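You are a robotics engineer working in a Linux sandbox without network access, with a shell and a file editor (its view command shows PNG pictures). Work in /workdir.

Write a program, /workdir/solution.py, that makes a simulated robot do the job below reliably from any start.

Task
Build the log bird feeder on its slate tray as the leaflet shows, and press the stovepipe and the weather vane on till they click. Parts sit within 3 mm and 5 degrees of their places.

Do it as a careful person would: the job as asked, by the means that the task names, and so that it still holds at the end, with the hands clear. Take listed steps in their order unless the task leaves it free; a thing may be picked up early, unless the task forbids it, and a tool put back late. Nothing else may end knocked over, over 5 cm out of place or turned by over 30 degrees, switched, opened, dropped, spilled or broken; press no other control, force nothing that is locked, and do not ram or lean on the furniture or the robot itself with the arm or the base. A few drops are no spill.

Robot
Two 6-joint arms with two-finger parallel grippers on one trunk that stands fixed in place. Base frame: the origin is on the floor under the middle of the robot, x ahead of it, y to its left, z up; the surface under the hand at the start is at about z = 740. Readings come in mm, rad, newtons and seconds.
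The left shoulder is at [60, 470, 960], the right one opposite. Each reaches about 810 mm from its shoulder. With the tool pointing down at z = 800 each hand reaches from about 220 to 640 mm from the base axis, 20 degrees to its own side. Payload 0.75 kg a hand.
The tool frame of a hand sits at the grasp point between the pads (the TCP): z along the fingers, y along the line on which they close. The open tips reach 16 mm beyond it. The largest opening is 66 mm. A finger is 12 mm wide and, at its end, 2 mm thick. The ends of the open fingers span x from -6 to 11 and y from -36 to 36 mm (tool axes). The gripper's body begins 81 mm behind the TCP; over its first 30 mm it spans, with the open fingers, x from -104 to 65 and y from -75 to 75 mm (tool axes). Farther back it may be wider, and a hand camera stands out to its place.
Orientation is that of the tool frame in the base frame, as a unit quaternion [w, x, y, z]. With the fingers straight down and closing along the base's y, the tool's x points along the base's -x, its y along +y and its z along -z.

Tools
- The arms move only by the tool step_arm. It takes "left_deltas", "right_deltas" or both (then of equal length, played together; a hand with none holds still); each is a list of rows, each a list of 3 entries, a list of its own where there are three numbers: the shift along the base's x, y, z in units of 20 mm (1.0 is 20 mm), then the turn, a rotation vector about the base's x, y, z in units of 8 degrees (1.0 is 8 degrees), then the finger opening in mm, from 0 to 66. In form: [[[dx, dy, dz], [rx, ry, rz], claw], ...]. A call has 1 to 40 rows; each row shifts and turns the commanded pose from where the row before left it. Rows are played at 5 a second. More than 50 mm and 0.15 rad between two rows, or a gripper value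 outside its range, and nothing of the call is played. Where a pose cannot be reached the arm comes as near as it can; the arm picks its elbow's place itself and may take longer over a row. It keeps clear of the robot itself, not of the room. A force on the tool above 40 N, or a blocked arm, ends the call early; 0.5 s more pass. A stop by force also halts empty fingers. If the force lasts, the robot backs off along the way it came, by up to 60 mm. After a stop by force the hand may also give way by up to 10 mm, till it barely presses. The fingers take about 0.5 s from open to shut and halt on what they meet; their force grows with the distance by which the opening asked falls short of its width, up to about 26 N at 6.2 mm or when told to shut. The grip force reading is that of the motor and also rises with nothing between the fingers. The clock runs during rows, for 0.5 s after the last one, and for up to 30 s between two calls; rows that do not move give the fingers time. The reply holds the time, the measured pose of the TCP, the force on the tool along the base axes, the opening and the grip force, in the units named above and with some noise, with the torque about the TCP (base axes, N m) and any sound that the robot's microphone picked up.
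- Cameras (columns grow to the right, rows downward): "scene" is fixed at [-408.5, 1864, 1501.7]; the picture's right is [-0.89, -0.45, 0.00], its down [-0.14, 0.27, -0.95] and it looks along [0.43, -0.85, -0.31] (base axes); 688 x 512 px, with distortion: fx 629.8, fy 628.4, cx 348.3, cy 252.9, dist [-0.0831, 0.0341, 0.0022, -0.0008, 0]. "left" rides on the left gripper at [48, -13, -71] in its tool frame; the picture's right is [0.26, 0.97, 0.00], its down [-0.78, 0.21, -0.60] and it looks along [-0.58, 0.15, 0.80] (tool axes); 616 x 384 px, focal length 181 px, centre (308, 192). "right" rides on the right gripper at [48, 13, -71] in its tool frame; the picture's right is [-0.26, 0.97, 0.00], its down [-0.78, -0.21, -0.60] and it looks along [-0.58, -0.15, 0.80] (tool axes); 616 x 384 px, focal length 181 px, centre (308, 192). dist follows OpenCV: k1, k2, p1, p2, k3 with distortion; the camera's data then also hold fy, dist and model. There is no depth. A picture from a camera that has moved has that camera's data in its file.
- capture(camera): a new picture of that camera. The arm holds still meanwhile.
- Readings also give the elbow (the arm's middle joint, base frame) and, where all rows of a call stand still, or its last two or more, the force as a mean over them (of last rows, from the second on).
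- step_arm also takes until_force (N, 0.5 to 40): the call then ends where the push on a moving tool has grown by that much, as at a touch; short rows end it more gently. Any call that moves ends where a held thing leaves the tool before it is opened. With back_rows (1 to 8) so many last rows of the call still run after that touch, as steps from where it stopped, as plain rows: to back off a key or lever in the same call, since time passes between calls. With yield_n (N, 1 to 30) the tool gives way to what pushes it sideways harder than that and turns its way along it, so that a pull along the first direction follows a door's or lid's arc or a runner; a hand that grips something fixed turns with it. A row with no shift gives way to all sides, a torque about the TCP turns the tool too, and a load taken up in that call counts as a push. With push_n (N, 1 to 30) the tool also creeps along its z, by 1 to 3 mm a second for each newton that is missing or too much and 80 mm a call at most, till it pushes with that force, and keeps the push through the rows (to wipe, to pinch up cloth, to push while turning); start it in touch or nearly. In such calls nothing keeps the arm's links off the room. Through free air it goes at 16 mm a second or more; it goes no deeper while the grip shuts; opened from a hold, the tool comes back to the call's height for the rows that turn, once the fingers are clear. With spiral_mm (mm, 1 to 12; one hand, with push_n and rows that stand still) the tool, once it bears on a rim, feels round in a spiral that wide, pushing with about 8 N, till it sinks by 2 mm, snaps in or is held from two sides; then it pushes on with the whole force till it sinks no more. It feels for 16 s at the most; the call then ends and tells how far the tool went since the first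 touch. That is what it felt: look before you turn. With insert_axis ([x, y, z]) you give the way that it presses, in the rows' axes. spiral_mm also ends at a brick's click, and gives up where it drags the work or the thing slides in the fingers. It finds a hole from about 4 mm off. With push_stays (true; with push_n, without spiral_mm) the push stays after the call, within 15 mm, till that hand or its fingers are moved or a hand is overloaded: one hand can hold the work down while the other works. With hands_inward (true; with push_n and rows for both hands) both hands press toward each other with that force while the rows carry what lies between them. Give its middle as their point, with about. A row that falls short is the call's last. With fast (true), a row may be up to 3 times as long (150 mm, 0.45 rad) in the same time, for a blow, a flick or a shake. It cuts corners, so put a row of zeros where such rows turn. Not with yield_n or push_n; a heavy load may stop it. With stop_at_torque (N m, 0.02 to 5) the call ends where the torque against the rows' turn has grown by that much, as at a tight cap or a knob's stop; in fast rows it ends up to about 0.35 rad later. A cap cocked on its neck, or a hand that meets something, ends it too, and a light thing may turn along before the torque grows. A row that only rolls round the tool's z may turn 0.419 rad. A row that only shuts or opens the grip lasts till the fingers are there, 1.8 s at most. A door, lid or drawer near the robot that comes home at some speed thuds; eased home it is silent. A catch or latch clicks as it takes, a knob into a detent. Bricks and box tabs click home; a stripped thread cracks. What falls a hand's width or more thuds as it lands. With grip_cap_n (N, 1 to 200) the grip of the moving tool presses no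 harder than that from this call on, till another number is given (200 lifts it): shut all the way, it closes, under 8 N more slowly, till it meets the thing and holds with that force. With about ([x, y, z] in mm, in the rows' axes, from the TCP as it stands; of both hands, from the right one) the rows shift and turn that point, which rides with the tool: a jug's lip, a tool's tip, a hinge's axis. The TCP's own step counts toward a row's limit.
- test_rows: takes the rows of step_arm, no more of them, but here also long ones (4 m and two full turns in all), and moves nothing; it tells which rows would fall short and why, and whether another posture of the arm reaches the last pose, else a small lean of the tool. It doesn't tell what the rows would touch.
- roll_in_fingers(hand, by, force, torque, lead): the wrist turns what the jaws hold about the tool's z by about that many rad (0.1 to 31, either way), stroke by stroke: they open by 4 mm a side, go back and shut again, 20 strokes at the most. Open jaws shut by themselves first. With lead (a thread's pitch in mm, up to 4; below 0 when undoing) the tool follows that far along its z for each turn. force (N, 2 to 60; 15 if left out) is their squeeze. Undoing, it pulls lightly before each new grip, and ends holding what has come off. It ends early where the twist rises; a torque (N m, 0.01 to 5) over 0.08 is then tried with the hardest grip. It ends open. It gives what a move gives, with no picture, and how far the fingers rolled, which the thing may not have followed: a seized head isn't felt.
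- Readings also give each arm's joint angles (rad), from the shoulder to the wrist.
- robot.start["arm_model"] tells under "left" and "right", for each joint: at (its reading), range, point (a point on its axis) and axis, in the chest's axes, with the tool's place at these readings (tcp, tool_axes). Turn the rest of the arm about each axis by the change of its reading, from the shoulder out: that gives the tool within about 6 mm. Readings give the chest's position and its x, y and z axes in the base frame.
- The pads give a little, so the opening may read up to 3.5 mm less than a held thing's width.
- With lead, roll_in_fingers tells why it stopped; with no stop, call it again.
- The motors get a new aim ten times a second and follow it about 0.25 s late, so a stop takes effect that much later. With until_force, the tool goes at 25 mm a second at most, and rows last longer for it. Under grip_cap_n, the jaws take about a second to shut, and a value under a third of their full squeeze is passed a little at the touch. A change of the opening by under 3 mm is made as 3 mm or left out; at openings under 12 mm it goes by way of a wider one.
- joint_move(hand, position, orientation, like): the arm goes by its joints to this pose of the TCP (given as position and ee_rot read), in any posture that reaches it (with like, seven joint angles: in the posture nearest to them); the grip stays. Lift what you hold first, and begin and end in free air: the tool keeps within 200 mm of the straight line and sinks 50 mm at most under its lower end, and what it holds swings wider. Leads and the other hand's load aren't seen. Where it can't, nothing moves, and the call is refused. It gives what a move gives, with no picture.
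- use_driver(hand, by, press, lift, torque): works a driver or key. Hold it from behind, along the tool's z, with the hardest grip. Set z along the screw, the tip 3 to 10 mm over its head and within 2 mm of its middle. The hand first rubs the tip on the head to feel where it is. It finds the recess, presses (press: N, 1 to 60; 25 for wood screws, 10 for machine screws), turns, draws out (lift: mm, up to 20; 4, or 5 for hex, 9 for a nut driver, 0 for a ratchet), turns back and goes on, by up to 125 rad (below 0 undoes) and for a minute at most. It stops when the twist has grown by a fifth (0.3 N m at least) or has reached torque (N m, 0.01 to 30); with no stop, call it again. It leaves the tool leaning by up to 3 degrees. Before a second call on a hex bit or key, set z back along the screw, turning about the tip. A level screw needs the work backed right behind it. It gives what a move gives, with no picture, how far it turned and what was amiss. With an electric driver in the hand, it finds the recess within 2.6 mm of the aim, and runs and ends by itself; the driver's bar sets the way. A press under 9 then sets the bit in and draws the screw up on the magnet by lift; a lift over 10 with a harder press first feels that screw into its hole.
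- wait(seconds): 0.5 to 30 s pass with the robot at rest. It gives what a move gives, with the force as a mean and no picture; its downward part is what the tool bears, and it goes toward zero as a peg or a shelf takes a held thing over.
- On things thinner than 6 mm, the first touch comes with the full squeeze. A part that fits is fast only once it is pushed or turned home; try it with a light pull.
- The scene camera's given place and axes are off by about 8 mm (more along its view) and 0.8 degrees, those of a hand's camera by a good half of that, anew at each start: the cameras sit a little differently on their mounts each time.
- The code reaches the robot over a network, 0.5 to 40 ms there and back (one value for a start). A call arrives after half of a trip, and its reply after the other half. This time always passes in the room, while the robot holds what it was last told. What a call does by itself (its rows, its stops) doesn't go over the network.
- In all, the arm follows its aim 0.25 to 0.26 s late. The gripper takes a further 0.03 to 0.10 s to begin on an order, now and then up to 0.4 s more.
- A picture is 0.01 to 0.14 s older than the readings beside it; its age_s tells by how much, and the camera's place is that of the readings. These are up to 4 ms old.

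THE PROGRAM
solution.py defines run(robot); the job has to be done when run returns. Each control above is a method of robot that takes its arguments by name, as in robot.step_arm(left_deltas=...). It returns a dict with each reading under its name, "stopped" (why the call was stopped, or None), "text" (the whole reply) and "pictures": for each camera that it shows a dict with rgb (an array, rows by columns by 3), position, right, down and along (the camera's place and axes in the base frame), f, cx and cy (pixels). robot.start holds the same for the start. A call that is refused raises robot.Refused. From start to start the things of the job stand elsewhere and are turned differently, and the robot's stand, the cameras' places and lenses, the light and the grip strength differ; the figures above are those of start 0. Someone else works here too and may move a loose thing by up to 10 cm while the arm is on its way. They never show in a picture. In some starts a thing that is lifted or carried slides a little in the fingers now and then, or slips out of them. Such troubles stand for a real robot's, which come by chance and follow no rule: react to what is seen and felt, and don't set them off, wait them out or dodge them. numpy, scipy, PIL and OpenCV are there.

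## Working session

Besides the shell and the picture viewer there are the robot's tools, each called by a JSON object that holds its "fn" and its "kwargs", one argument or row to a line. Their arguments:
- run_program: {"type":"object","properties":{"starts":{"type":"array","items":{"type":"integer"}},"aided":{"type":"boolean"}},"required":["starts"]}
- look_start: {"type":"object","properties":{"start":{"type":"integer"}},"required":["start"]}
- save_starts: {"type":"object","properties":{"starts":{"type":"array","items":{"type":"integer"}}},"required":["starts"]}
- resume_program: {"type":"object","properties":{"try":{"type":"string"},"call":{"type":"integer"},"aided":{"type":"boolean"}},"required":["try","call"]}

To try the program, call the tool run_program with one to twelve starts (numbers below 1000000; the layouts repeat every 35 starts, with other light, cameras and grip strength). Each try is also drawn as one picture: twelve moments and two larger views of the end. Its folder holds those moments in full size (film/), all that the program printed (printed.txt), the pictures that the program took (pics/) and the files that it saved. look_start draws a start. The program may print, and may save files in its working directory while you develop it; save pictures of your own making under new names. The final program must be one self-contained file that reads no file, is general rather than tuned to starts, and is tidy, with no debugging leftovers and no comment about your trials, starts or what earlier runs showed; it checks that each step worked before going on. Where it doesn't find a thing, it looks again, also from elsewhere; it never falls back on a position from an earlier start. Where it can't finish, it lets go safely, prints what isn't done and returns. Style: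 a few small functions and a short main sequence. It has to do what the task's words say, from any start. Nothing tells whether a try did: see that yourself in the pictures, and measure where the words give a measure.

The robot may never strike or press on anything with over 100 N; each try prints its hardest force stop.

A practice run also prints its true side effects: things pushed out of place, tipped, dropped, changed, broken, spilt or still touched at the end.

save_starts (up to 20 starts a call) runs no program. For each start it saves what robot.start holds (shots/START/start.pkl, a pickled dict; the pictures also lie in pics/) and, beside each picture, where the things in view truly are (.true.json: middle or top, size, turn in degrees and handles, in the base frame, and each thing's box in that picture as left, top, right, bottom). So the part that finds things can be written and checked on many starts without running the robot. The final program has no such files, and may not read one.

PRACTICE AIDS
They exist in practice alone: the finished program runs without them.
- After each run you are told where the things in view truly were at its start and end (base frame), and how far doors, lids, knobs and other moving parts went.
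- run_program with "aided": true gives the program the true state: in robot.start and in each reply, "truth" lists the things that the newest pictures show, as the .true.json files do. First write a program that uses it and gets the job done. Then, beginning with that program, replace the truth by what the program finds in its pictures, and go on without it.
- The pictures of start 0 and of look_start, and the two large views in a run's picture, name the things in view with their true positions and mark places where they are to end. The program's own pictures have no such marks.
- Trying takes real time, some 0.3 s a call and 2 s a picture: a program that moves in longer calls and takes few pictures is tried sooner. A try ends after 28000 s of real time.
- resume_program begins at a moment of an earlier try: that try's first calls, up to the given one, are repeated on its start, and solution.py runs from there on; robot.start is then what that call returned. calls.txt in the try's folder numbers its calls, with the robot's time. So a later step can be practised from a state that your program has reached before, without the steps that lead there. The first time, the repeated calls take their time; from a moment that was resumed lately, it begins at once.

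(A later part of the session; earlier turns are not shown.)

View /workdir/runs/013_start0/a.png

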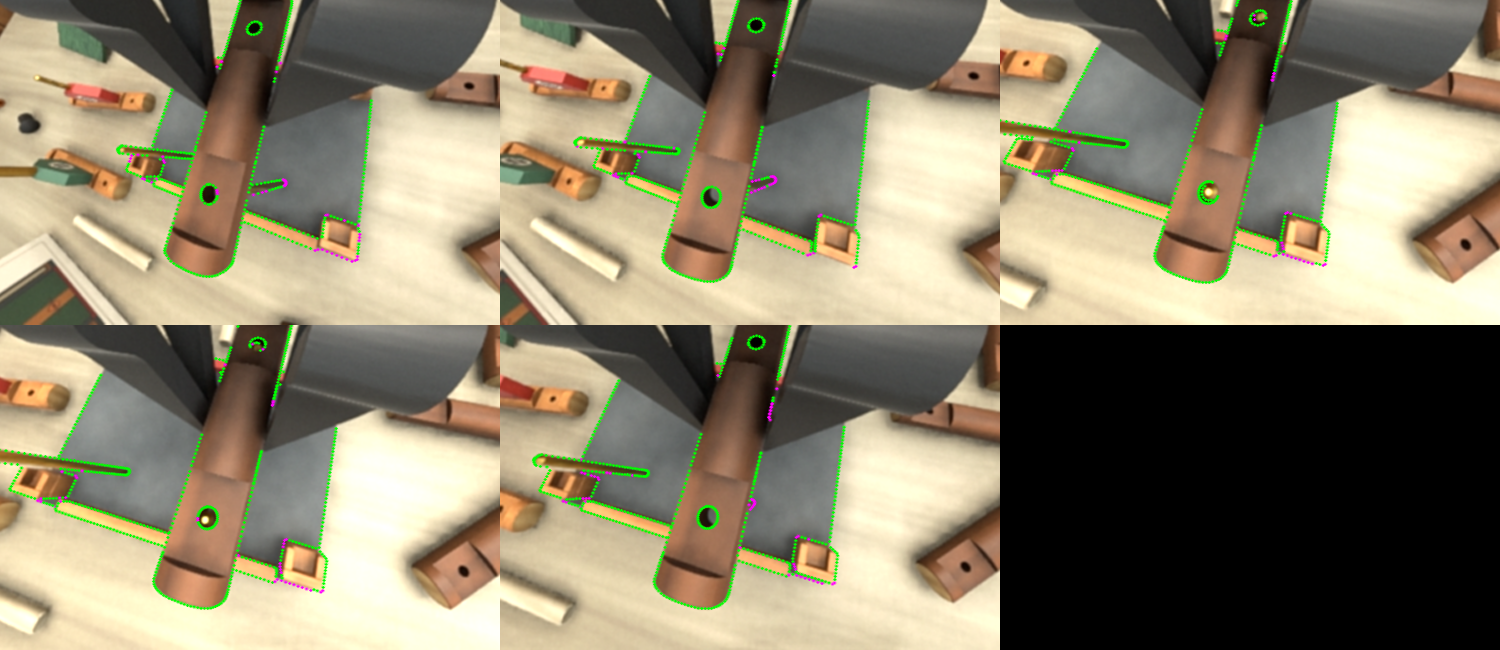

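```bash
cd /workdir; ls; ls dev dev/src runs; wc -l dev/src/*.py; cat dev/src/00_head.py dev/src/10_geometry.py dev/src/15_parts.py
```

```text
dev
pics
runs
shots
solution.py
start0
dev:
__pycache__
body.py
cal2.py
cal3.py
cal_parts.py
cal_tray.py
calib.py
col.py
dev.py
err1.pkl
err1.py
err2.py
fin1.py
fin2.py
fin3.py
fin_med.pkl
fing.py
fric.py
grid.py
lib0.py
maps.py
show.py
src
tvr.py

dev/src:
00_head.py
10_geometry.py
15_parts.py
20_vision.py
30_arm.py

runs:
002_start1
004_start0
005_start0
006_start15
008_start190
009_start190
010_start0
010_start37
010_start52
011_start0
011_start37
011_start52
012_start0
013_start0
   24 dev/src/00_head.py
  121 dev/src/10_geometry.py
   63 dev/src/15_parts.py
  127 dev/src/20_vision.py
  150 dev/src/30_arm.py
  485 total
import cv2
import numpy as np
from numpy.linalg import inv, norm
from scipy.spatial import ConvexHull
from scipy.spatial.transform import Rotation

# Ranges of log(red / green), log(blue / green) and log(green), each relative to the table's colour.
COLOURS = {
    'table': [(-0.08, 0.06), (-0.08, 0.10), (-1.6, 0.8)],
    'pine': [(0.15, 0.55), (-0.70, -0.18), (-1.6, 0.5)],
    'walnut': [(0.15, 0.50), (-0.30, 0.02), (-2.0, 0.0)],
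    'grain': [(0.03, 0.25), (-0.50, -0.10), (-1.8, 0.0)],
    'birch': [(-0.08, 0.06), (-0.12, 0.10), (-0.8, 1.0)],
    'slate': [(-0.22, -0.06), (0.10, 0.28), (-1.8, 0.0)],
    'red': [(0.45, 1.30), (-0.20, 0.18), (-2.2, -0.1)],
    'green': [(-0.80, -0.22), (-0.25, 0.15), (-2.2, 0.1)],
    'brass': [(-0.05, 0.45), (-1.30, -0.15), (-1.8, 0.9)],
    'copper': [(0.28, 1.00), (-1.20, -0.25), (-1.8, 0.6)],
    'black': [(-0.25, 0.05), (-0.02, 0.32), (-3.5, -0.6)],
    'hole': [(-0.20, 0.80), (-0.90, 0.25), (-4.0, -0.45)],
    'finger': [(-0.25, 0.15), (-0.10, 0.35), (-3.5, -0.4)],
}
MATERIAL = {name: index for index, name in enumerate(COLOURS)}
PALETTE = np.array(list(COLOURS.values()), np.float32)
# ---------------------------------------------------------------- poses

X, Y, Z = np.eye(3)
DOWNWARD = np.diag([-1.0, 1.0, -1.0])


def pose(position=(0, 0, 0), rotation=np.eye(3)):
    result = np.eye(4)
    result[:3, :3], result[:3, 3] = rotation, position
    return result


def turn(vector):
    """The rotation matrix of a rotation vector."""
    return cv2.Rodrigues(np.array(vector, float))[0]


def spin(axis, degrees):
    return turn(axis * np.radians(degrees))


def turn_vector(rotation):
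    return Rotation.from_matrix(rotation).as_rotvec()


def shifted(frame, offset):
    return pose(offset) @ frame


def moved(frame, points):
    return points @ frame[:3, :3].T + frame[:3, 3]


def unit(vectors):
    return vectors / (norm(vectors, axis=-1, keepdims=True) + 1e-12)


def between(start, end, step):
    """Poses on the straight way from start to end, about step millimetres apart; a radian counts as 150."""
    shift, twist = end[:3, 3] - start[:3, 3], turn_vector(end[:3, :3] @ start[:3, :3].T)
    shares = np.linspace(0, 1, int(max(norm(shift), 150 * norm(twist)) / step) + 2)[1:]
    return np.array([pose(start[:3, 3] + share * shift, turn(share * twist) @ start[:3, :3]) for share in shares])


def heading(frame):
    """The direction of a frame's x axis on the table, in degrees."""
    return np.degrees(np.arctan2(frame[1, 0], frame[0, 0]))


# ---------------------------------------------------------------- shapes

class Shape:
    """A rigid thing made of convex solids, each given as (material, corner points)."""

    def __init__(self, solids):
        self.materials = np.array([MATERIAL[name] for name, _ in solids])
        self.corners = np.vstack([points for _, points in solids])
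        self.middles = np.array([np.mean(points, axis=0) for _, points in solids])
        planes, ends, sides, owners, first = [], [], [], [], 0
        for index, (_, points) in enumerate(solids):
            hull = ConvexHull(points)
            planes.append(np.unique(hull.equations.round(5) + 0.0, axis=0))
            normals = hull.equations[:, :3]
            for face, corner in np.argwhere(hull.neighbors > np.arange(len(normals))[:, None]):
                pair = normals[[face, hull.neighbors[face, corner]]]
                if pair[0] @ pair[1] < 0.9999:
                    ends.append(first + np.delete(hull.simplices[face], corner))
                    sides.append(pair)
                    owners.append(index)
            first += len(points)
        self.ends, self.sides, self.owners = np.array(ends), np.array(sides), np.array(owners)
        self.planes = np.vstack(planes).astype(np.float32)
        self.starts = np.cumsum([0] + [len(group) for group in planes[:-1]])
        self.low, self.high = self.corners.min(axis=0), self.corners.max(axis=0)
        self.outlines = [np.array(points, float) for _, points in solids]

    def hit(self, eye, rays):
        """How far along each ray from the eye the shape is met, and the material there."""
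        depth, material = np.full(len(rays), np.inf), np.zeros(len(rays), int)
        with np.errstate(all='ignore'):
            slabs = (np.array([self.low, self.high]) - eye)[:, None] / rays
            near = slabs.min(axis=0).max(axis=1) <= slabs.max(axis=0).min(axis=1)
            if near.any():
                slope = rays[near].astype(np.float32) @ self.planes[:, :3].T
                reach = -(self.planes @ np.append(eye, 1).astype(np.float32)) / slope
                enter = np.maximum.reduceat(np.where(slope < 0, reach, -np.inf), self.starts, axis=1)
                leave = np.minimum.reduceat(np.where(slope >= 0, reach, np.inf), self.starts, axis=1)
                enter[(enter > leave) | (enter < 0)] = np.inf
                depth[near], material[near] = enter.min(axis=1), self.materials[enter.argmin(axis=1)]
        return depth, material


def box(x, y, z):
    return np.array([(a, b, c) for a in x for b in y for c in z], float)


def both(half):
    return -half, half


def lathe(profile, x=0.0, y=0.0, sides=16):
    """The points of a solid of revolution about an upright axis, from (z, radius) pairs."""
    angles = np.arange(sides) * 2 * np.pi / sides
    return np.array([(x + r * np.cos(a), y + r * np.sin(a), z) for z, r in profile for a in angles])


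def rod(profile, squareness, sides=24):
    """The points of a rod along x with a rounded square section, from (x, half width) pairs."""
    angles = np.arange(sides) * 2 * np.pi / sides
    ring = np.column_stack([np.cos(angles), np.sin(angles)])
    ring /= norm(ring, squareness, axis=1, keepdims=True)
    return np.array([(x, *(half * point)) for x, half in profile for point in ring])


def plate(outline, thickness):
    """The points of a flat plate in the x-z plane."""
    return np.array([(x, y, z) for x, z in outline for y in both(thickness / 2)], float)


def disc(x, z, radius):
    return 'hole', lathe([(z - 0.05, radius), (z + 0.05, radius)], x)
# ---------------------------------------------------------------- the parts, as measured

def log_solids(wood, hole):
    """A notched log along x with a hole on either side of its middle."""
    core = rod([(-hole - 14, 11.8), (hole + 14, 11.8)], 2.7)
    core[:, 2] = np.where(abs(core[:, 2]) > 5.5, np.sign(core[:, 2]) * 6, core[:, 2])
    solids = [(wood, core), (wood, rod([(14 - hole, 11.8), (hole - 14, 11.8)], 2.7))]
    for end in (1, -1):
        solids.append((wood, rod([(end * (hole + x), r) for x, r in [(14, 11.8), (21, 11.8), (22, 10.8)]], 2.7)))
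        solids.append(('grain', rod([(end * (hole + x), 10.5) for x in (22, 22.05)], 2.7)))
        solids.append(disc(end * hole, 6, 3.4))
    return solids


def gable_solids(paint, pin):
    face = [(-30, 8), (30, 8), (30, 38.5), (7, 53), (-7, 53), (-30, 38.5)]
    spike = lathe([(53, pin), (85.5, pin), (87, pin - 1)])
    return log_solids('pine', 45) + [(paint, plate(face, 11.8)), ('brass', spike)]


def roof_solids():
    """The origin is on top of the ridge beam, and x runs from the small hole to the large one."""
    slope = [(12, -20.6), (73, -61.7), (69.5, -66), (12, -26.6)]
    solids = [('pine', box(both(66), both(12), (-22, 0))), disc(-35, 0, 4.3), disc(35, 0, 6.25)]
    return solids + [('green', np.array([(x, side * y, z) for x in both(66) for y, z in slope])) for side in (1, -1)]


def vane_solids():
    """The origin is at the mouth of the socket, and x points to the fish's head."""
    body = [(19.3, 37.2), (11.6, 43), (-0.3, 44.7), (-12.8, 37.2), (-0.8, 29.6), (12.1, 31.4)]
    tail = [(-12.3, 37.2), (-20.6, 43.4), (-20.6, 29.6)]
    solids = lathe([(0, 8), (17.7, 8)]), lathe([(17.7, 1.9), (30.6, 1.9)], sides=8), plate(body, 1.6), plate(tail, 1.6)
    return [('copper', points) for points in solids]


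def pipe_solids():
    profiles = [(0, 9), (30.5, 9)], [(30.5, 6), (33.4, 6)], [(33.4, 13), (34, 13), (42.5, 0.5)]
    return [('black', lathe(profile)) for profile in profiles]


def tray_solids():
    """The origin is on top of the slate, and x points away from the red rail."""
    solids = [('slate', box(both(72), both(105), (-11.5, 0))),
              ('red', box((-72, -64), both(80), (0, 8))), ('pine', box((66, 72), both(80), (0, 8)))]
    cradle = [box((48, 64), (82, 104), (0, 16)), box((59, 64), (82, 104), (16, 24.5)),
              box((48, 59), (82, 86), (16, 24.5)), box((48, 59), (100, 104), (16, 24.5))]
    for x, y in [(1, 1), (1, -1), (-1, 1), (-1, -1)]:
        solids.append(('brass', lathe([(0, 2.5), (91.5, 2.5), (93.3, 1)], 35 * x, 45 * y)))
        solids += [('pine', block * (x, y, 1)) for block in cradle]
    return solids


SHAPES = {name: Shape(solids) for name, solids in {
    'tray': tray_solids(),
    'perch': [('birch', rod([(-58, 5.3), (-57.3, 6), (57.3, 6), (58, 5.3)], 2, 16))],
    'long log': log_solids('pine', 45),
    'short log': log_solids('walnut', 35),
    'red gable': gable_solids('red', 3),
    'green gable': gable_solids('green', 5),
    'roof': roof_solids(),
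    'vane': vane_solids(),
    'pipe': pipe_solids(),
}.items()}
```

```bash
cd /workdir; cat dev/src/20_vision.py dev/src/30_arm.py; cat dev/dev.py; cat solution.py
```

```text
# ---------------------------------------------------------------- seeing

class View:
    """One picture of a hand camera, with the camera's pose as far as it is known."""

    def __init__(self, picture, camera, white, hand=()):
        self.rgb = cv2.GaussianBlur(picture['rgb'].astype(np.float32), (0, 0), 0.6)
        self.camera, self.white, self.hand = camera, white, hand
        self.focal, self.centre = picture['f'], np.array([picture['cx'], picture['cy']]) - 0.5

    def pixels(self, points):
        local = moved(inv(self.camera), points)
        return self.centre + self.focal * local[..., :2] / np.maximum(local[..., 2:], 1.0)

    def rays(self, pixels):
        flat = (pixels - self.centre) / self.focal
        return np.concatenate([flat, np.ones_like(flat[..., :1])], axis=-1) @ self.camera[:3, :3].T

    def on_level(self, pixels, height):
        rays, eye = self.rays(pixels), self.camera[:3, 3]
        return eye + rays * (height - eye[2]) / np.minimum(rays[..., 2:], -1e-3)

    def inside(self, pixels, margin=3):
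        return np.all((pixels > margin) & (pixels < np.array(self.rgb.shape[1::-1]) - 1 - margin), axis=-1)

    def colours(self, pixels):
        return cv2.remap(self.rgb, pixels.astype(np.float32), None, cv2.INTER_CUBIC, borderMode=cv2.BORDER_REPLICATE)

    def likeness(self, colours, material):
        """From 0 to 1: how well colours suit a material, judged against the table's colour."""
        red, green, blue = np.moveaxis(np.log((np.maximum(colours, 0) + 4) / (self.white + 4)), -1, 0)
        seen = np.stack([red - green, blue - green, green], axis=-1)
        beyond = np.maximum(PALETTE[material, :, 0] - seen, seen - PALETTE[material, :, 1]).clip(0)
        return np.exp(-0.5 * np.sum((beyond / (0.05, 0.05, 0.2)) ** 2, axis=-1))

    def cast(self, pixels, things):
        """For each pixel: the depth, material and index of the first of the things (or the hand) on its ray."""
        rays, eye = self.rays(pixels), self.camera[:3, 3]
        depth, material, which = np.full(len(rays), np.inf), np.zeros(len(rays), int), np.full(len(rays), -1)
        for index, (shape, frame) in enumerate([*things, *((s, self.camera @ f) for s, f in self.hand)]):
            there, stuff = shape.hit((eye - frame[:3, 3]) @ frame[:3, :3], rays @ frame[:3, :3])
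            nearer = there < depth
            depth[nearer], material[nearer], which[nearer] = there[nearer], stuff[nearer], index
        return depth, material, which


def outline(view, shape, frame, spacing):
    """Points on the silhouettes of a shape's solids, with their outward normals in the picture and materials."""
    eye = moved(inv(frame), view.camera[:3, 3])
    ends = shape.corners[shape.ends]
    facing = np.einsum('ijk,ik->ij', shape.sides, eye - ends[:, 0]) > 0
    edges = np.flatnonzero(facing[:, 0] != facing[:, 1])
    length = norm(np.diff(view.pixels(moved(frame, ends[edges])), axis=1)[:, 0], axis=1)
    count = np.ceil(length.clip(0.1, 400) / spacing).astype(int)
    share = ((np.arange(count.sum()) - np.repeat(np.cumsum(count) - count, count) + 0.5) / np.repeat(count, count))[:, None]
    weight = np.repeat(np.minimum(length / count / spacing, 1), count)
    edges = np.repeat(edges, count)
    start, end, owner = ends[edges, 0], ends[edges, 1], shape.owners[edges]
    across = np.cross(start - eye, end - eye)
    across *= -np.sign(np.sum(across * (shape.middles[owner] - eye), axis=1, keepdims=True))
    normals = unit((across @ frame[:3, :3].T @ view.camera[:3, :3])[:, :2])
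    return moved(frame, start + share * (end - start)), normals, shape.materials[owner], weight, shape.ends[edges], share


def visible_edges(view, things, others, spacing):
    """The outline points of things at which the picture should show a change of material."""
    parts = [outline(view, shape, frame, spacing) for shape, frame in things]
    owner = np.repeat(np.arange(len(parts)), [len(part[0]) for part in parts])
    points, normals, inner, weight, ends, share = (np.concatenate(column) for column in zip(*parts))
    pixels, distance = view.pixels(points), moved(inv(view.camera), points)[:, 2]
    keep = view.inside(pixels) & (distance > 15)
    points, normals, inner, weight, owner, pixels, distance, ends, share = (
        array[keep] for array in (points, normals, inner, weight, owner, pixels, distance, ends, share))
    probes = np.concatenate([pixels + normals * step for step in (-1.0, 0.15, 2.0)])
    depth, material, which = (array.reshape(3, -1) for array in view.cast(probes, [*things, *others]))
    outer = material[2]
    keep = (which[0] == owner) & (material[0] == inner) & (depth[1] > distance - 0.8) & (material[1] == outer)
    keep &= (outer != inner) & (outer != MATERIAL['finger'])
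    return points[keep], normals[keep], inner[keep], outer[keep], weight[keep], owner[keep], ends[keep], share[keep]


def edge_strengths(view, pixels, normals, inner, outer, reach):
    """Along each normal: where the picture has edges, and how well each suits the two materials."""
    steps = np.arange(-reach - 2.0, reach + 2.1, 0.5)
    line = pixels[:, None] + normals[:, None] * steps[:, None]
    along = normals[:, None, ::-1] * (1, -1)
    colours = (view.colours(line + 0.7 * along) + view.colours(line - 0.7 * along)) / 2
    slope = norm(colours[:, 2:] - colours[:, :-2], axis=2)
    before, here, after = slope[:, 2:-4], slope[:, 3:-3], slope[:, 4:-2]
    peak = (here > before) & (here >= after)
    offsets = steps[4:-4] + np.where(peak, 0.25 * (after - before) / (2 * here - before - after + 1e-6), 0)
    within, without = colours[:, 1:-7], colours[:, 7:-1]
    suits = view.likeness(within, inner[:, None]) * (0.25 + 0.75 * view.likeness(without, outer[:, None]))
    contrast = (here / (norm(colours[:, 4:-4], axis=2) + 50)) ** 2
    return offsets, peak * suits * contrast / (contrast + 0.05 ** 2)


def align(view, things, others, pivot, spread, reaches=(8, 4, 2, 2), spacing=3.0):
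    """Move things as one body till their outlines lie on the picture's edges.

    The motion is about the frame pivot; spread gives its expected size along and about that frame's axes
    (mm, degrees). Returns the motion and the share of the outline that was found.
    """
    stiffness = np.diag(1 / np.concatenate([spread[:3], np.radians(spread[3:])]) ** 2)
    twist, motion, found = np.zeros(6), np.eye(4), 0.0
    for reach in reaches:
        points, normals, inner, outer, weight, *_ = visible_edges(
            view, [(shape, motion @ frame) for shape, frame in things], others, spacing * (1 + (reach > 4)))
        if len(points) < 8:
            return motion, 0.0
        pixels, local = view.pixels(points), moved(inv(motion @ pivot), points)
        offsets, strength = edge_strengths(view, pixels, normals, inner, outer, reach)
        rows = np.arange(len(points))
        for width in np.geomspace(reach, max(reach / 5, 0.7), 6):
            seen = moved(inv(view.camera) @ motion @ pivot, local)
            error = offsets - np.sum((view.pixels(moved(motion @ pivot, local)) - pixels) * normals, axis=1)[:, None]
            trust = strength / (1 + (error / width) ** 2) ** 2
            best = trust.argmax(axis=1)
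            error, trust = error[rows, best], trust[rows, best] * weight
            pull = np.column_stack([normals, -np.sum(normals * seen[:, :2], axis=1) / seen[:, 2]])
            pull = pull * view.focal / seen[:, 2:] @ view.camera[:3, :3].T @ pivot[:3, :3]
            jacobian = np.hstack([pull, np.cross(local @ turn(twist[3:]).T, pull)])
            weighted = jacobian.T * trust / width ** 2
            twist += np.linalg.solve(weighted @ jacobian + stiffness, weighted @ error - stiffness @ twist)
            motion = pivot @ pose(twist[:3], turn(twist[3:])) @ inv(pivot)
        found = np.sum(weight * (strength[rows, best] > 0.12) * (abs(error) < 1.2)) / weight.sum()
    return motion, found
# ---------------------------------------------------------------- the arms

SIGN = {'left': 1, 'right': -1}
UPPER_ARM, FOREARM, HAND, CRANK = 305.84, 300.0, 199.72, 0.19607
FINGER = [(16, -0.8, 9.2, 0.1, 1.6), (-20, -13.5, 16.5, 3.4, 17), (-43, -21, 25.5, 5.3, 29),
          (-53, -23, 29, 6, 30), (-65, -23, 27, 6, 30), (-81, -23, 21, 6, 25)]


def finger_solids(gap, first, last):
    """Both fingers between two of their sections, each given as z and its ranges in x and y."""
    points = np.vstack([box((x0, x1), (y0, y1), (z,)) for z, x0, x1, y0, y1 in FINGER[first:last + 1]])
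    return [('finger', (points + (0, gap / 2, 0)) * (1, side, 1)) for side in (1, -1)]


def nominal_mount(side):
    k = -SIGN[side]
    axes = [[-0.2562 * k, 0.9666, 0], [-0.776, -0.2055 * k, -0.5964], [-0.5765, -0.153 * k, 0.8027]]
    return pose((48.1, 12.8 * k, -71), Rotation.from_matrix(np.transpose(axes)).as_matrix())


def camera_pose(picture):
    axes = np.transpose([picture['right'], picture['down'], picture['along']])
    return pose(picture['position'], Rotation.from_matrix(axes).as_matrix())


def shoulder(side):
    return np.array([60.0, 470 * SIGN[side], 960])


def forward(side, q):
    upper = turn(Z * q[0]) @ turn(Y * (q[1] + CRANK))
    fore = turn(Z * q[0]) @ turn(Y * (q[1] + q[2]))
    hand = fore @ turn(Z * q[3]) @ turn(Y * q[4]) @ turn(Z * q[5])
    return pose(shoulder(side) + UPPER_ARM * upper[:, 2] + FOREARM * fore[:, 2] + HAND * hand[:, 2], hand)


def inverse(side, tools):
    """The joint angles for one or many tool poses; the arm is stretched where they are too far."""
    x, y, z = np.moveaxis(tools[..., :3, 3] - HAND * tools[..., :3, 2] - shoulder(side), -1, 0)
    bend = np.arccos(((x * x + y * y + z * z - UPPER_ARM ** 2 - FOREARM ** 2) / (2 * UPPER_ARM * FOREARM)).clip(-1, 1))
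    waist = np.arctan2(y, x)
    lift = np.arctan2(np.hypot(x, y), z) - np.arctan2(FOREARM * np.sin(bend), UPPER_ARM + FOREARM * np.cos(bend))
    fore = Rotation.from_euler('ZY', np.stack([waist, lift + bend], axis=-1).reshape(-1, 2)).as_matrix()
    wrist = fore.reshape(*waist.shape, 3, 3).swapaxes(-1, -2) @ tools[..., :3, :3]
    return np.stack([waist, lift - CRANK, bend + CRANK, np.arctan2(wrist[..., 1, 2], wrist[..., 0, 2]),
                     np.arccos(wrist[..., 2, 2].clip(-1, 1)), np.arctan2(wrist[..., 2, 1], -wrist[..., 2, 0])], axis=-1)


def friction(q):
    """How far each joint sags from its command, and the half width of its dead band."""
    load = 7.2 * np.sin(q[1] + CRANK) + 4.0 * np.sin(q[1] + q[2])
    return np.array([0, 3.2 * load, 5, 0, 1, 0]) / 1000, np.array([3, 10 + 1.5 * load, 5.5, 2.5, 3, 3.5]) / 1000


class Arm:
    """One arm with its camera. Its poses are true ones: the readings, corrected by what the camera has seen."""

    def __init__(self, robot, side):
        self.robot, self.side = robot, side
        self.offsets, self.correction, self.mount = np.zeros(6), np.eye(4), nominal_mount(side)
        self.opening, self.white = 66.0, None
        self.note(robot.start)
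        self.aim, self.slack, self.drift = self.read - friction(self.read)[0] / 2, np.zeros(6), np.zeros(6)

    def note(self, reply):
        self.reply = reply
        self.read = np.array(reply[self.side + '_joint angles'])[[0, 1, 3, 4, 5, 6]]
        self.read[[0, 3, 5]] *= -SIGN[self.side]
        self.gap = reply[self.side + '_finger_gap']

    @property
    def tool(self):
        return self.correction @ forward(self.side, self.read + self.offsets)

    def joints(self, tools):
        """The readings at which the tool truly has these poses."""
        return inverse(self.side, inv(self.correction) @ tools) - self.offsets

    def play(self, aims, opening=None, rests=1, **options):
        """Send joint aims as rows, and learn from where the joints come to rest."""
        self.opening = self.opening if opening is None else opening
        aims = [self.aim, *aims]
        aims += aims[-1:] * rests
        rows = []
        for start, end in zip(aims, aims[1:]):
            first, last = forward(self.side, start), forward(self.side, end)
            count = int(max(norm(last[:3, 3] - first[:3, 3]) / 40, norm(turn_vector(last[:3, :3] @ first[:3, :3].T)) / 0.13)) + 1
            poses = [forward(self.side, q) for q in np.linspace(start, end, count + 1)]
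            rows += [[((b[:3, 3] - a[:3, 3]) / 20).tolist(), (np.degrees(turn_vector(b[:3, :3] @ a[:3, :3].T)) / 8).tolist(),
                      float(self.opening)] for a, b in zip(poses, poses[1:])]
        for first in range(0, len(rows), 40):
            self.note(self.robot.step_arm(**{self.side + '_deltas': rows[first:first + 40]}, **options))
            if self.reply['stopped']:
                break
        self.aim = aims[-1]
        return self.reply['stopped']

    def follow(self, path, learn=0.0, **options):
        """Take the joints along a path of readings, leading each by its sag and its dead band."""
        aims, last = [], self.read.copy()
        for q in path:
            moving = abs(q - last) > 0.0015
            self.slack[moving], last[moving] = np.sign(q - last)[moving], q[moving]
            sag, band = friction(q)
            aims.append(q - sag - self.drift + self.slack * band)
        stopped = self.play(aims, **options)
        if learn and not stopped:
            self.drift += learn * (self.read - path[-1]).clip(-0.02, 0.02)
        return stopped

    def reset(self):
        """Make the robot's commanded pose known again; for use in free air."""
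        self.aim, self.drift = self.read - friction(self.read)[0], np.zeros(6)
        tool = forward(self.side, self.aim)
        self.note(self.robot.joint_move(hand=self.side, position=tool[:3, 3].tolist(),
                                        orientation=np.roll(Rotation.from_matrix(tool[:3, :3]).as_quat(), 1).tolist()))

    def swing(self, goal, **options):
        """Move straight in joint space."""
        start, end = self.read, self.joints(goal)
        span = norm(goal[:3, 3] - self.tool[:3, 3])
        return self.follow(np.linspace(start, end, int(max(span / 30, abs(end - start).max() / 0.13)) + 2)[1:], **options)

    def glide(self, *goals, step=12, **options):
        """Move the tool in straight lines, by about step millimetres a row."""
        poses = [self.tool]
        for goal in goals:
            poses += list(between(poses[-1], goal, step))
        return self.follow(self.joints(np.array(poses[1:])), **options)

    def grip(self, opening, **options):
        return self.play([], opening, rests=4, **options)

    def look(self):
        picture = self.robot.capture(camera=self.side)['pictures'][self.side]
        self.read = inverse(self.side, camera_pose(picture) @ inv(nominal_mount(self.side)))
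        fingers = Shape(finger_solids(self.gap, 0, 1) + finger_solids(self.gap, 1, 5))
        return View(picture, self.tool @ self.mount, self.white, [(fingers, inv(self.mount))])

    def find_mount(self, picture):
        """Find where the camera sits on the hand from the outline of the fingertips."""
        tips, roots = ([(Shape(finger_solids(self.gap, *span)), np.eye(4))] for span in ((0, 1), (1, 5)))
        best = 0.0
        for along in (0, -10, 10, 20):
            camera = nominal_mount(self.side) @ pose((0, 0, along))
            motion, found = align(View(picture, camera, self.white), tips, roots, camera,
                                  (5, 5, 10, 0.15, 0.15, 0.3), (30, 16, 8, 4, 2), spacing=2)
            if found > best:
                best, self.mount = found, inv(motion) @ camera
        return best > 0.6
import pickle,sys,glob,time,builtins,os
for _f in sorted(glob.glob('/workdir/dev/src/*.py')): exec(compile(open(_f).read(),_f,'exec'))
np.set_printoptions(precision=2,suppress=True,linewidth=220)
LOG=[]
def dbg(*a):
    with open('dbg.txt','a') as f: builtins.print(*a,file=f)
def draw(view,things,others=(),s=2,roi=(108,0,508,260),gain=1.5,text=''):
    im=cv2.resize(np.clip(view.rgb[...,::-1]*gain,0,255).astype(np.uint8),None,fx=s,fy=s,interpolation=cv2.INTER_CUBIC)
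    if things:
      points,normals,inner,outer,weight,*_=visible_edges(view,things,others,3.0)
      px=view.pixels(points)
      if len(px):
        off,st=edge_strengths(view,px,normals,inner,outer,2)
        good=((st>0.12)&(abs(off)<1.2)).any(1)
        for p,g in zip(px,good): cv2.circle(im,tuple(((p+.5)*s*16-8).astype(int)),14,(0,255,0) if g else (255,0,255),-1,cv2.LINE_AA,4)
    im=np.ascontiguousarray(im[int(roi[1]*s):int(roi[3]*s),int(roi[0]*s):int(roi[2]*s)][::-1,::-1]);cv2.putText(im,text,(5,18),0,.55,(0,255,255),1,cv2.LINE_AA);return im
def sheet(ims,cols,path='/tmp/a.png'):
    ims=list(ims)
    while len(ims)%cols: ims.append(ims[0]*0)
    cv2.imwrite(path,np.vstack([np.hstack(ims[i:i+cols]) for i in range(0,len(ims),cols)]))
def white_of(p):
    v=View(p,camera_pose(p),None);px=np.stack(np.meshgrid(np.arange(0,616,3),np.arange(0,135,3)),-1)
    P=v.on_level(px,740);m=(P[...,0]>290)&(P[...,0]<600)&(abs(P[...,1])<450)
    c=v.colours(px)[m];ch=np.log(c[:,0]+4)-np.log(c[:,2]+4)
    k=(abs(ch-0.28)<0.2)&(c[:,1]>np.percentile(c[:,1],40))
    return np.median(c[k],0)
def diff(a,b):
    "a relative to b, world axes"
    return np.r_[a[:3,3]-b[:3,3],np.degrees(turn_vector(a[:3,:3]@b[:3,:3].T))]
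def rel(a,b):
    d=inv(b)@a;return np.r_[d[:3,3],np.degrees(turn_vector(d[:3,:3]))]
def truth_things(T):
    return [(t['name'].replace('birch ',''),pose(t['centre'][:2]+[746 if 'perch' in t['name'] else 752],spin(Z,t['yaw']))) for t in T if 'roof' not in t['name']]
def all_truth(s):
    import json;T={}
    for f in glob.glob(f'/workdir/shots/{s%35}/pics/*.true.json'):
        for t in json.load(open(f))['things']: T[t['name'],tuple(t['centre'])]=t
    return truth_things(T.values())
import sys; sys.path.insert(0,'/workdir/dev')
from dev import *
def grasp(s,pitch,roll,flip=0,depth=7):
    R=spin(Z,flip)@spin(X,roll)@spin(Y,pitch)@DOWNWARD
    return pose(np.array([s,0,0])+spin(Z,flip)@spin(X,roll)@(-Z*depth)-R@[4,0,16],R)
def run(robot):
    A=Arm(robot,'left');A.white=white_of(robot.start['pictures']['left']);dbg(A.find_mount(robot.start['pictures']['left']));A.reset()
    A.offsets=np.radians([-0.28,0.36,-0.49,1.38,0.56,-1.6]);ims=[]
    T=all_truth(0);things=[(SHAPES[n],f) for n,f in T];TR=pose([505,0,754]);tray=(SHAPES['tray'],TR)
    i=[k for k,(n,f) in enumerate(T) if abs(f[0,3]-319)<2 and abs(f[1,3]-80)<2][0];sh,F=things.pop(i)
    if F[1,0]<0: F=F@pose(rotation=spin(Z,180))
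    def go(kind,*g,**kw):
        st=getattr(A,kind)(*g,**kw);dbg('  ',kind,st,diff(A.tool,g[-1]),'q',np.round((A.read-A.joints(g[-1]))*1000).astype(int),A.reply['left_force'],[k for k in A.reply if 'sound' in k or 'reach' in k])
    G=grasp(0,20,15,depth=6);go('swing',shifted(F@G@pose((0,0,-50)),(0,0,15)),opening=40,rests=2)
    v=A.look();m,f=align(v,[(sh,F)],things,F,(5,5,2,.5,.5,3),(12,8,4,2,2));F=m@F
    go('glide',F@G,rests=2);A.grip(0);H=inv(G);go('glide',shifted(A.tool,(0,0,140)))
    P=TR@pose([0,45,93.3+6],spin(Z,180));dbg(np.degrees(A.joints(P@G)))
    go('swing',shifted(P,(0,0,25))@G,rests=2)
    def see(wide=False,pic=False):
        nonlocal H
        v=A.look();W=A.tool@H;m,f=align(v,[(sh,W)],things+[tray],W,(3,3,3,4,4,3),(8,4,2,2) if wide else (4,2,2));H=inv(A.tool)@m@W
        m2,f2=align(v,[tray],things+[(sh,m@W)],A.tool,(3,3,3,.5,.5,.5),(12,8,4,2,2) if wide else (4,2,2));A.correction=inv(m2)@A.correction;v.camera=A.tool@A.mount
        holes=moved(inv(P)@A.tool@H,np.array([[35,0,0],[-35,0,0]]))-[[35,0,0],[-35,0,0]]
        dbg('      see',round(f,2),round(f2,2),'holes',holes.ravel(),'H',rel(H,inv(G)),'corr',diff(A.tool,m2@A.tool)[:3])
        if pic: ims.append(draw(v,[(sh,A.tool@H),tray],things,s=1.25))
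        return holes
    see(True,True)
    for n,off in enumerate([(0,0),(0,0),(0,0),(1.5,0),(0,1.5),(-2.5,0),(0,-2.5),(0,3.5)]):
        dbg('trial',off)
        for k in range(4):
            go('glide',P@pose((*off,7))@inv(H),learn=0.7,step=6,rests=2);h=see()
            if abs(h[:,:2]-off).max()<0.7: break
        go('glide',P@pose((*off,-14))@inv(H),step=3,rests=2);h=see(pic=n in(0,5,6,7))
        if h[:,2].max()<-8 and n<2:
            go('glide',P@pose((0,0,-72))@inv(H),step=6,rests=2);see(True,True)
        go('glide',P@pose((0,0,25))@inv(H),step=8,rests=2);see(True)
    sheet(ims,3,'a.png')
```

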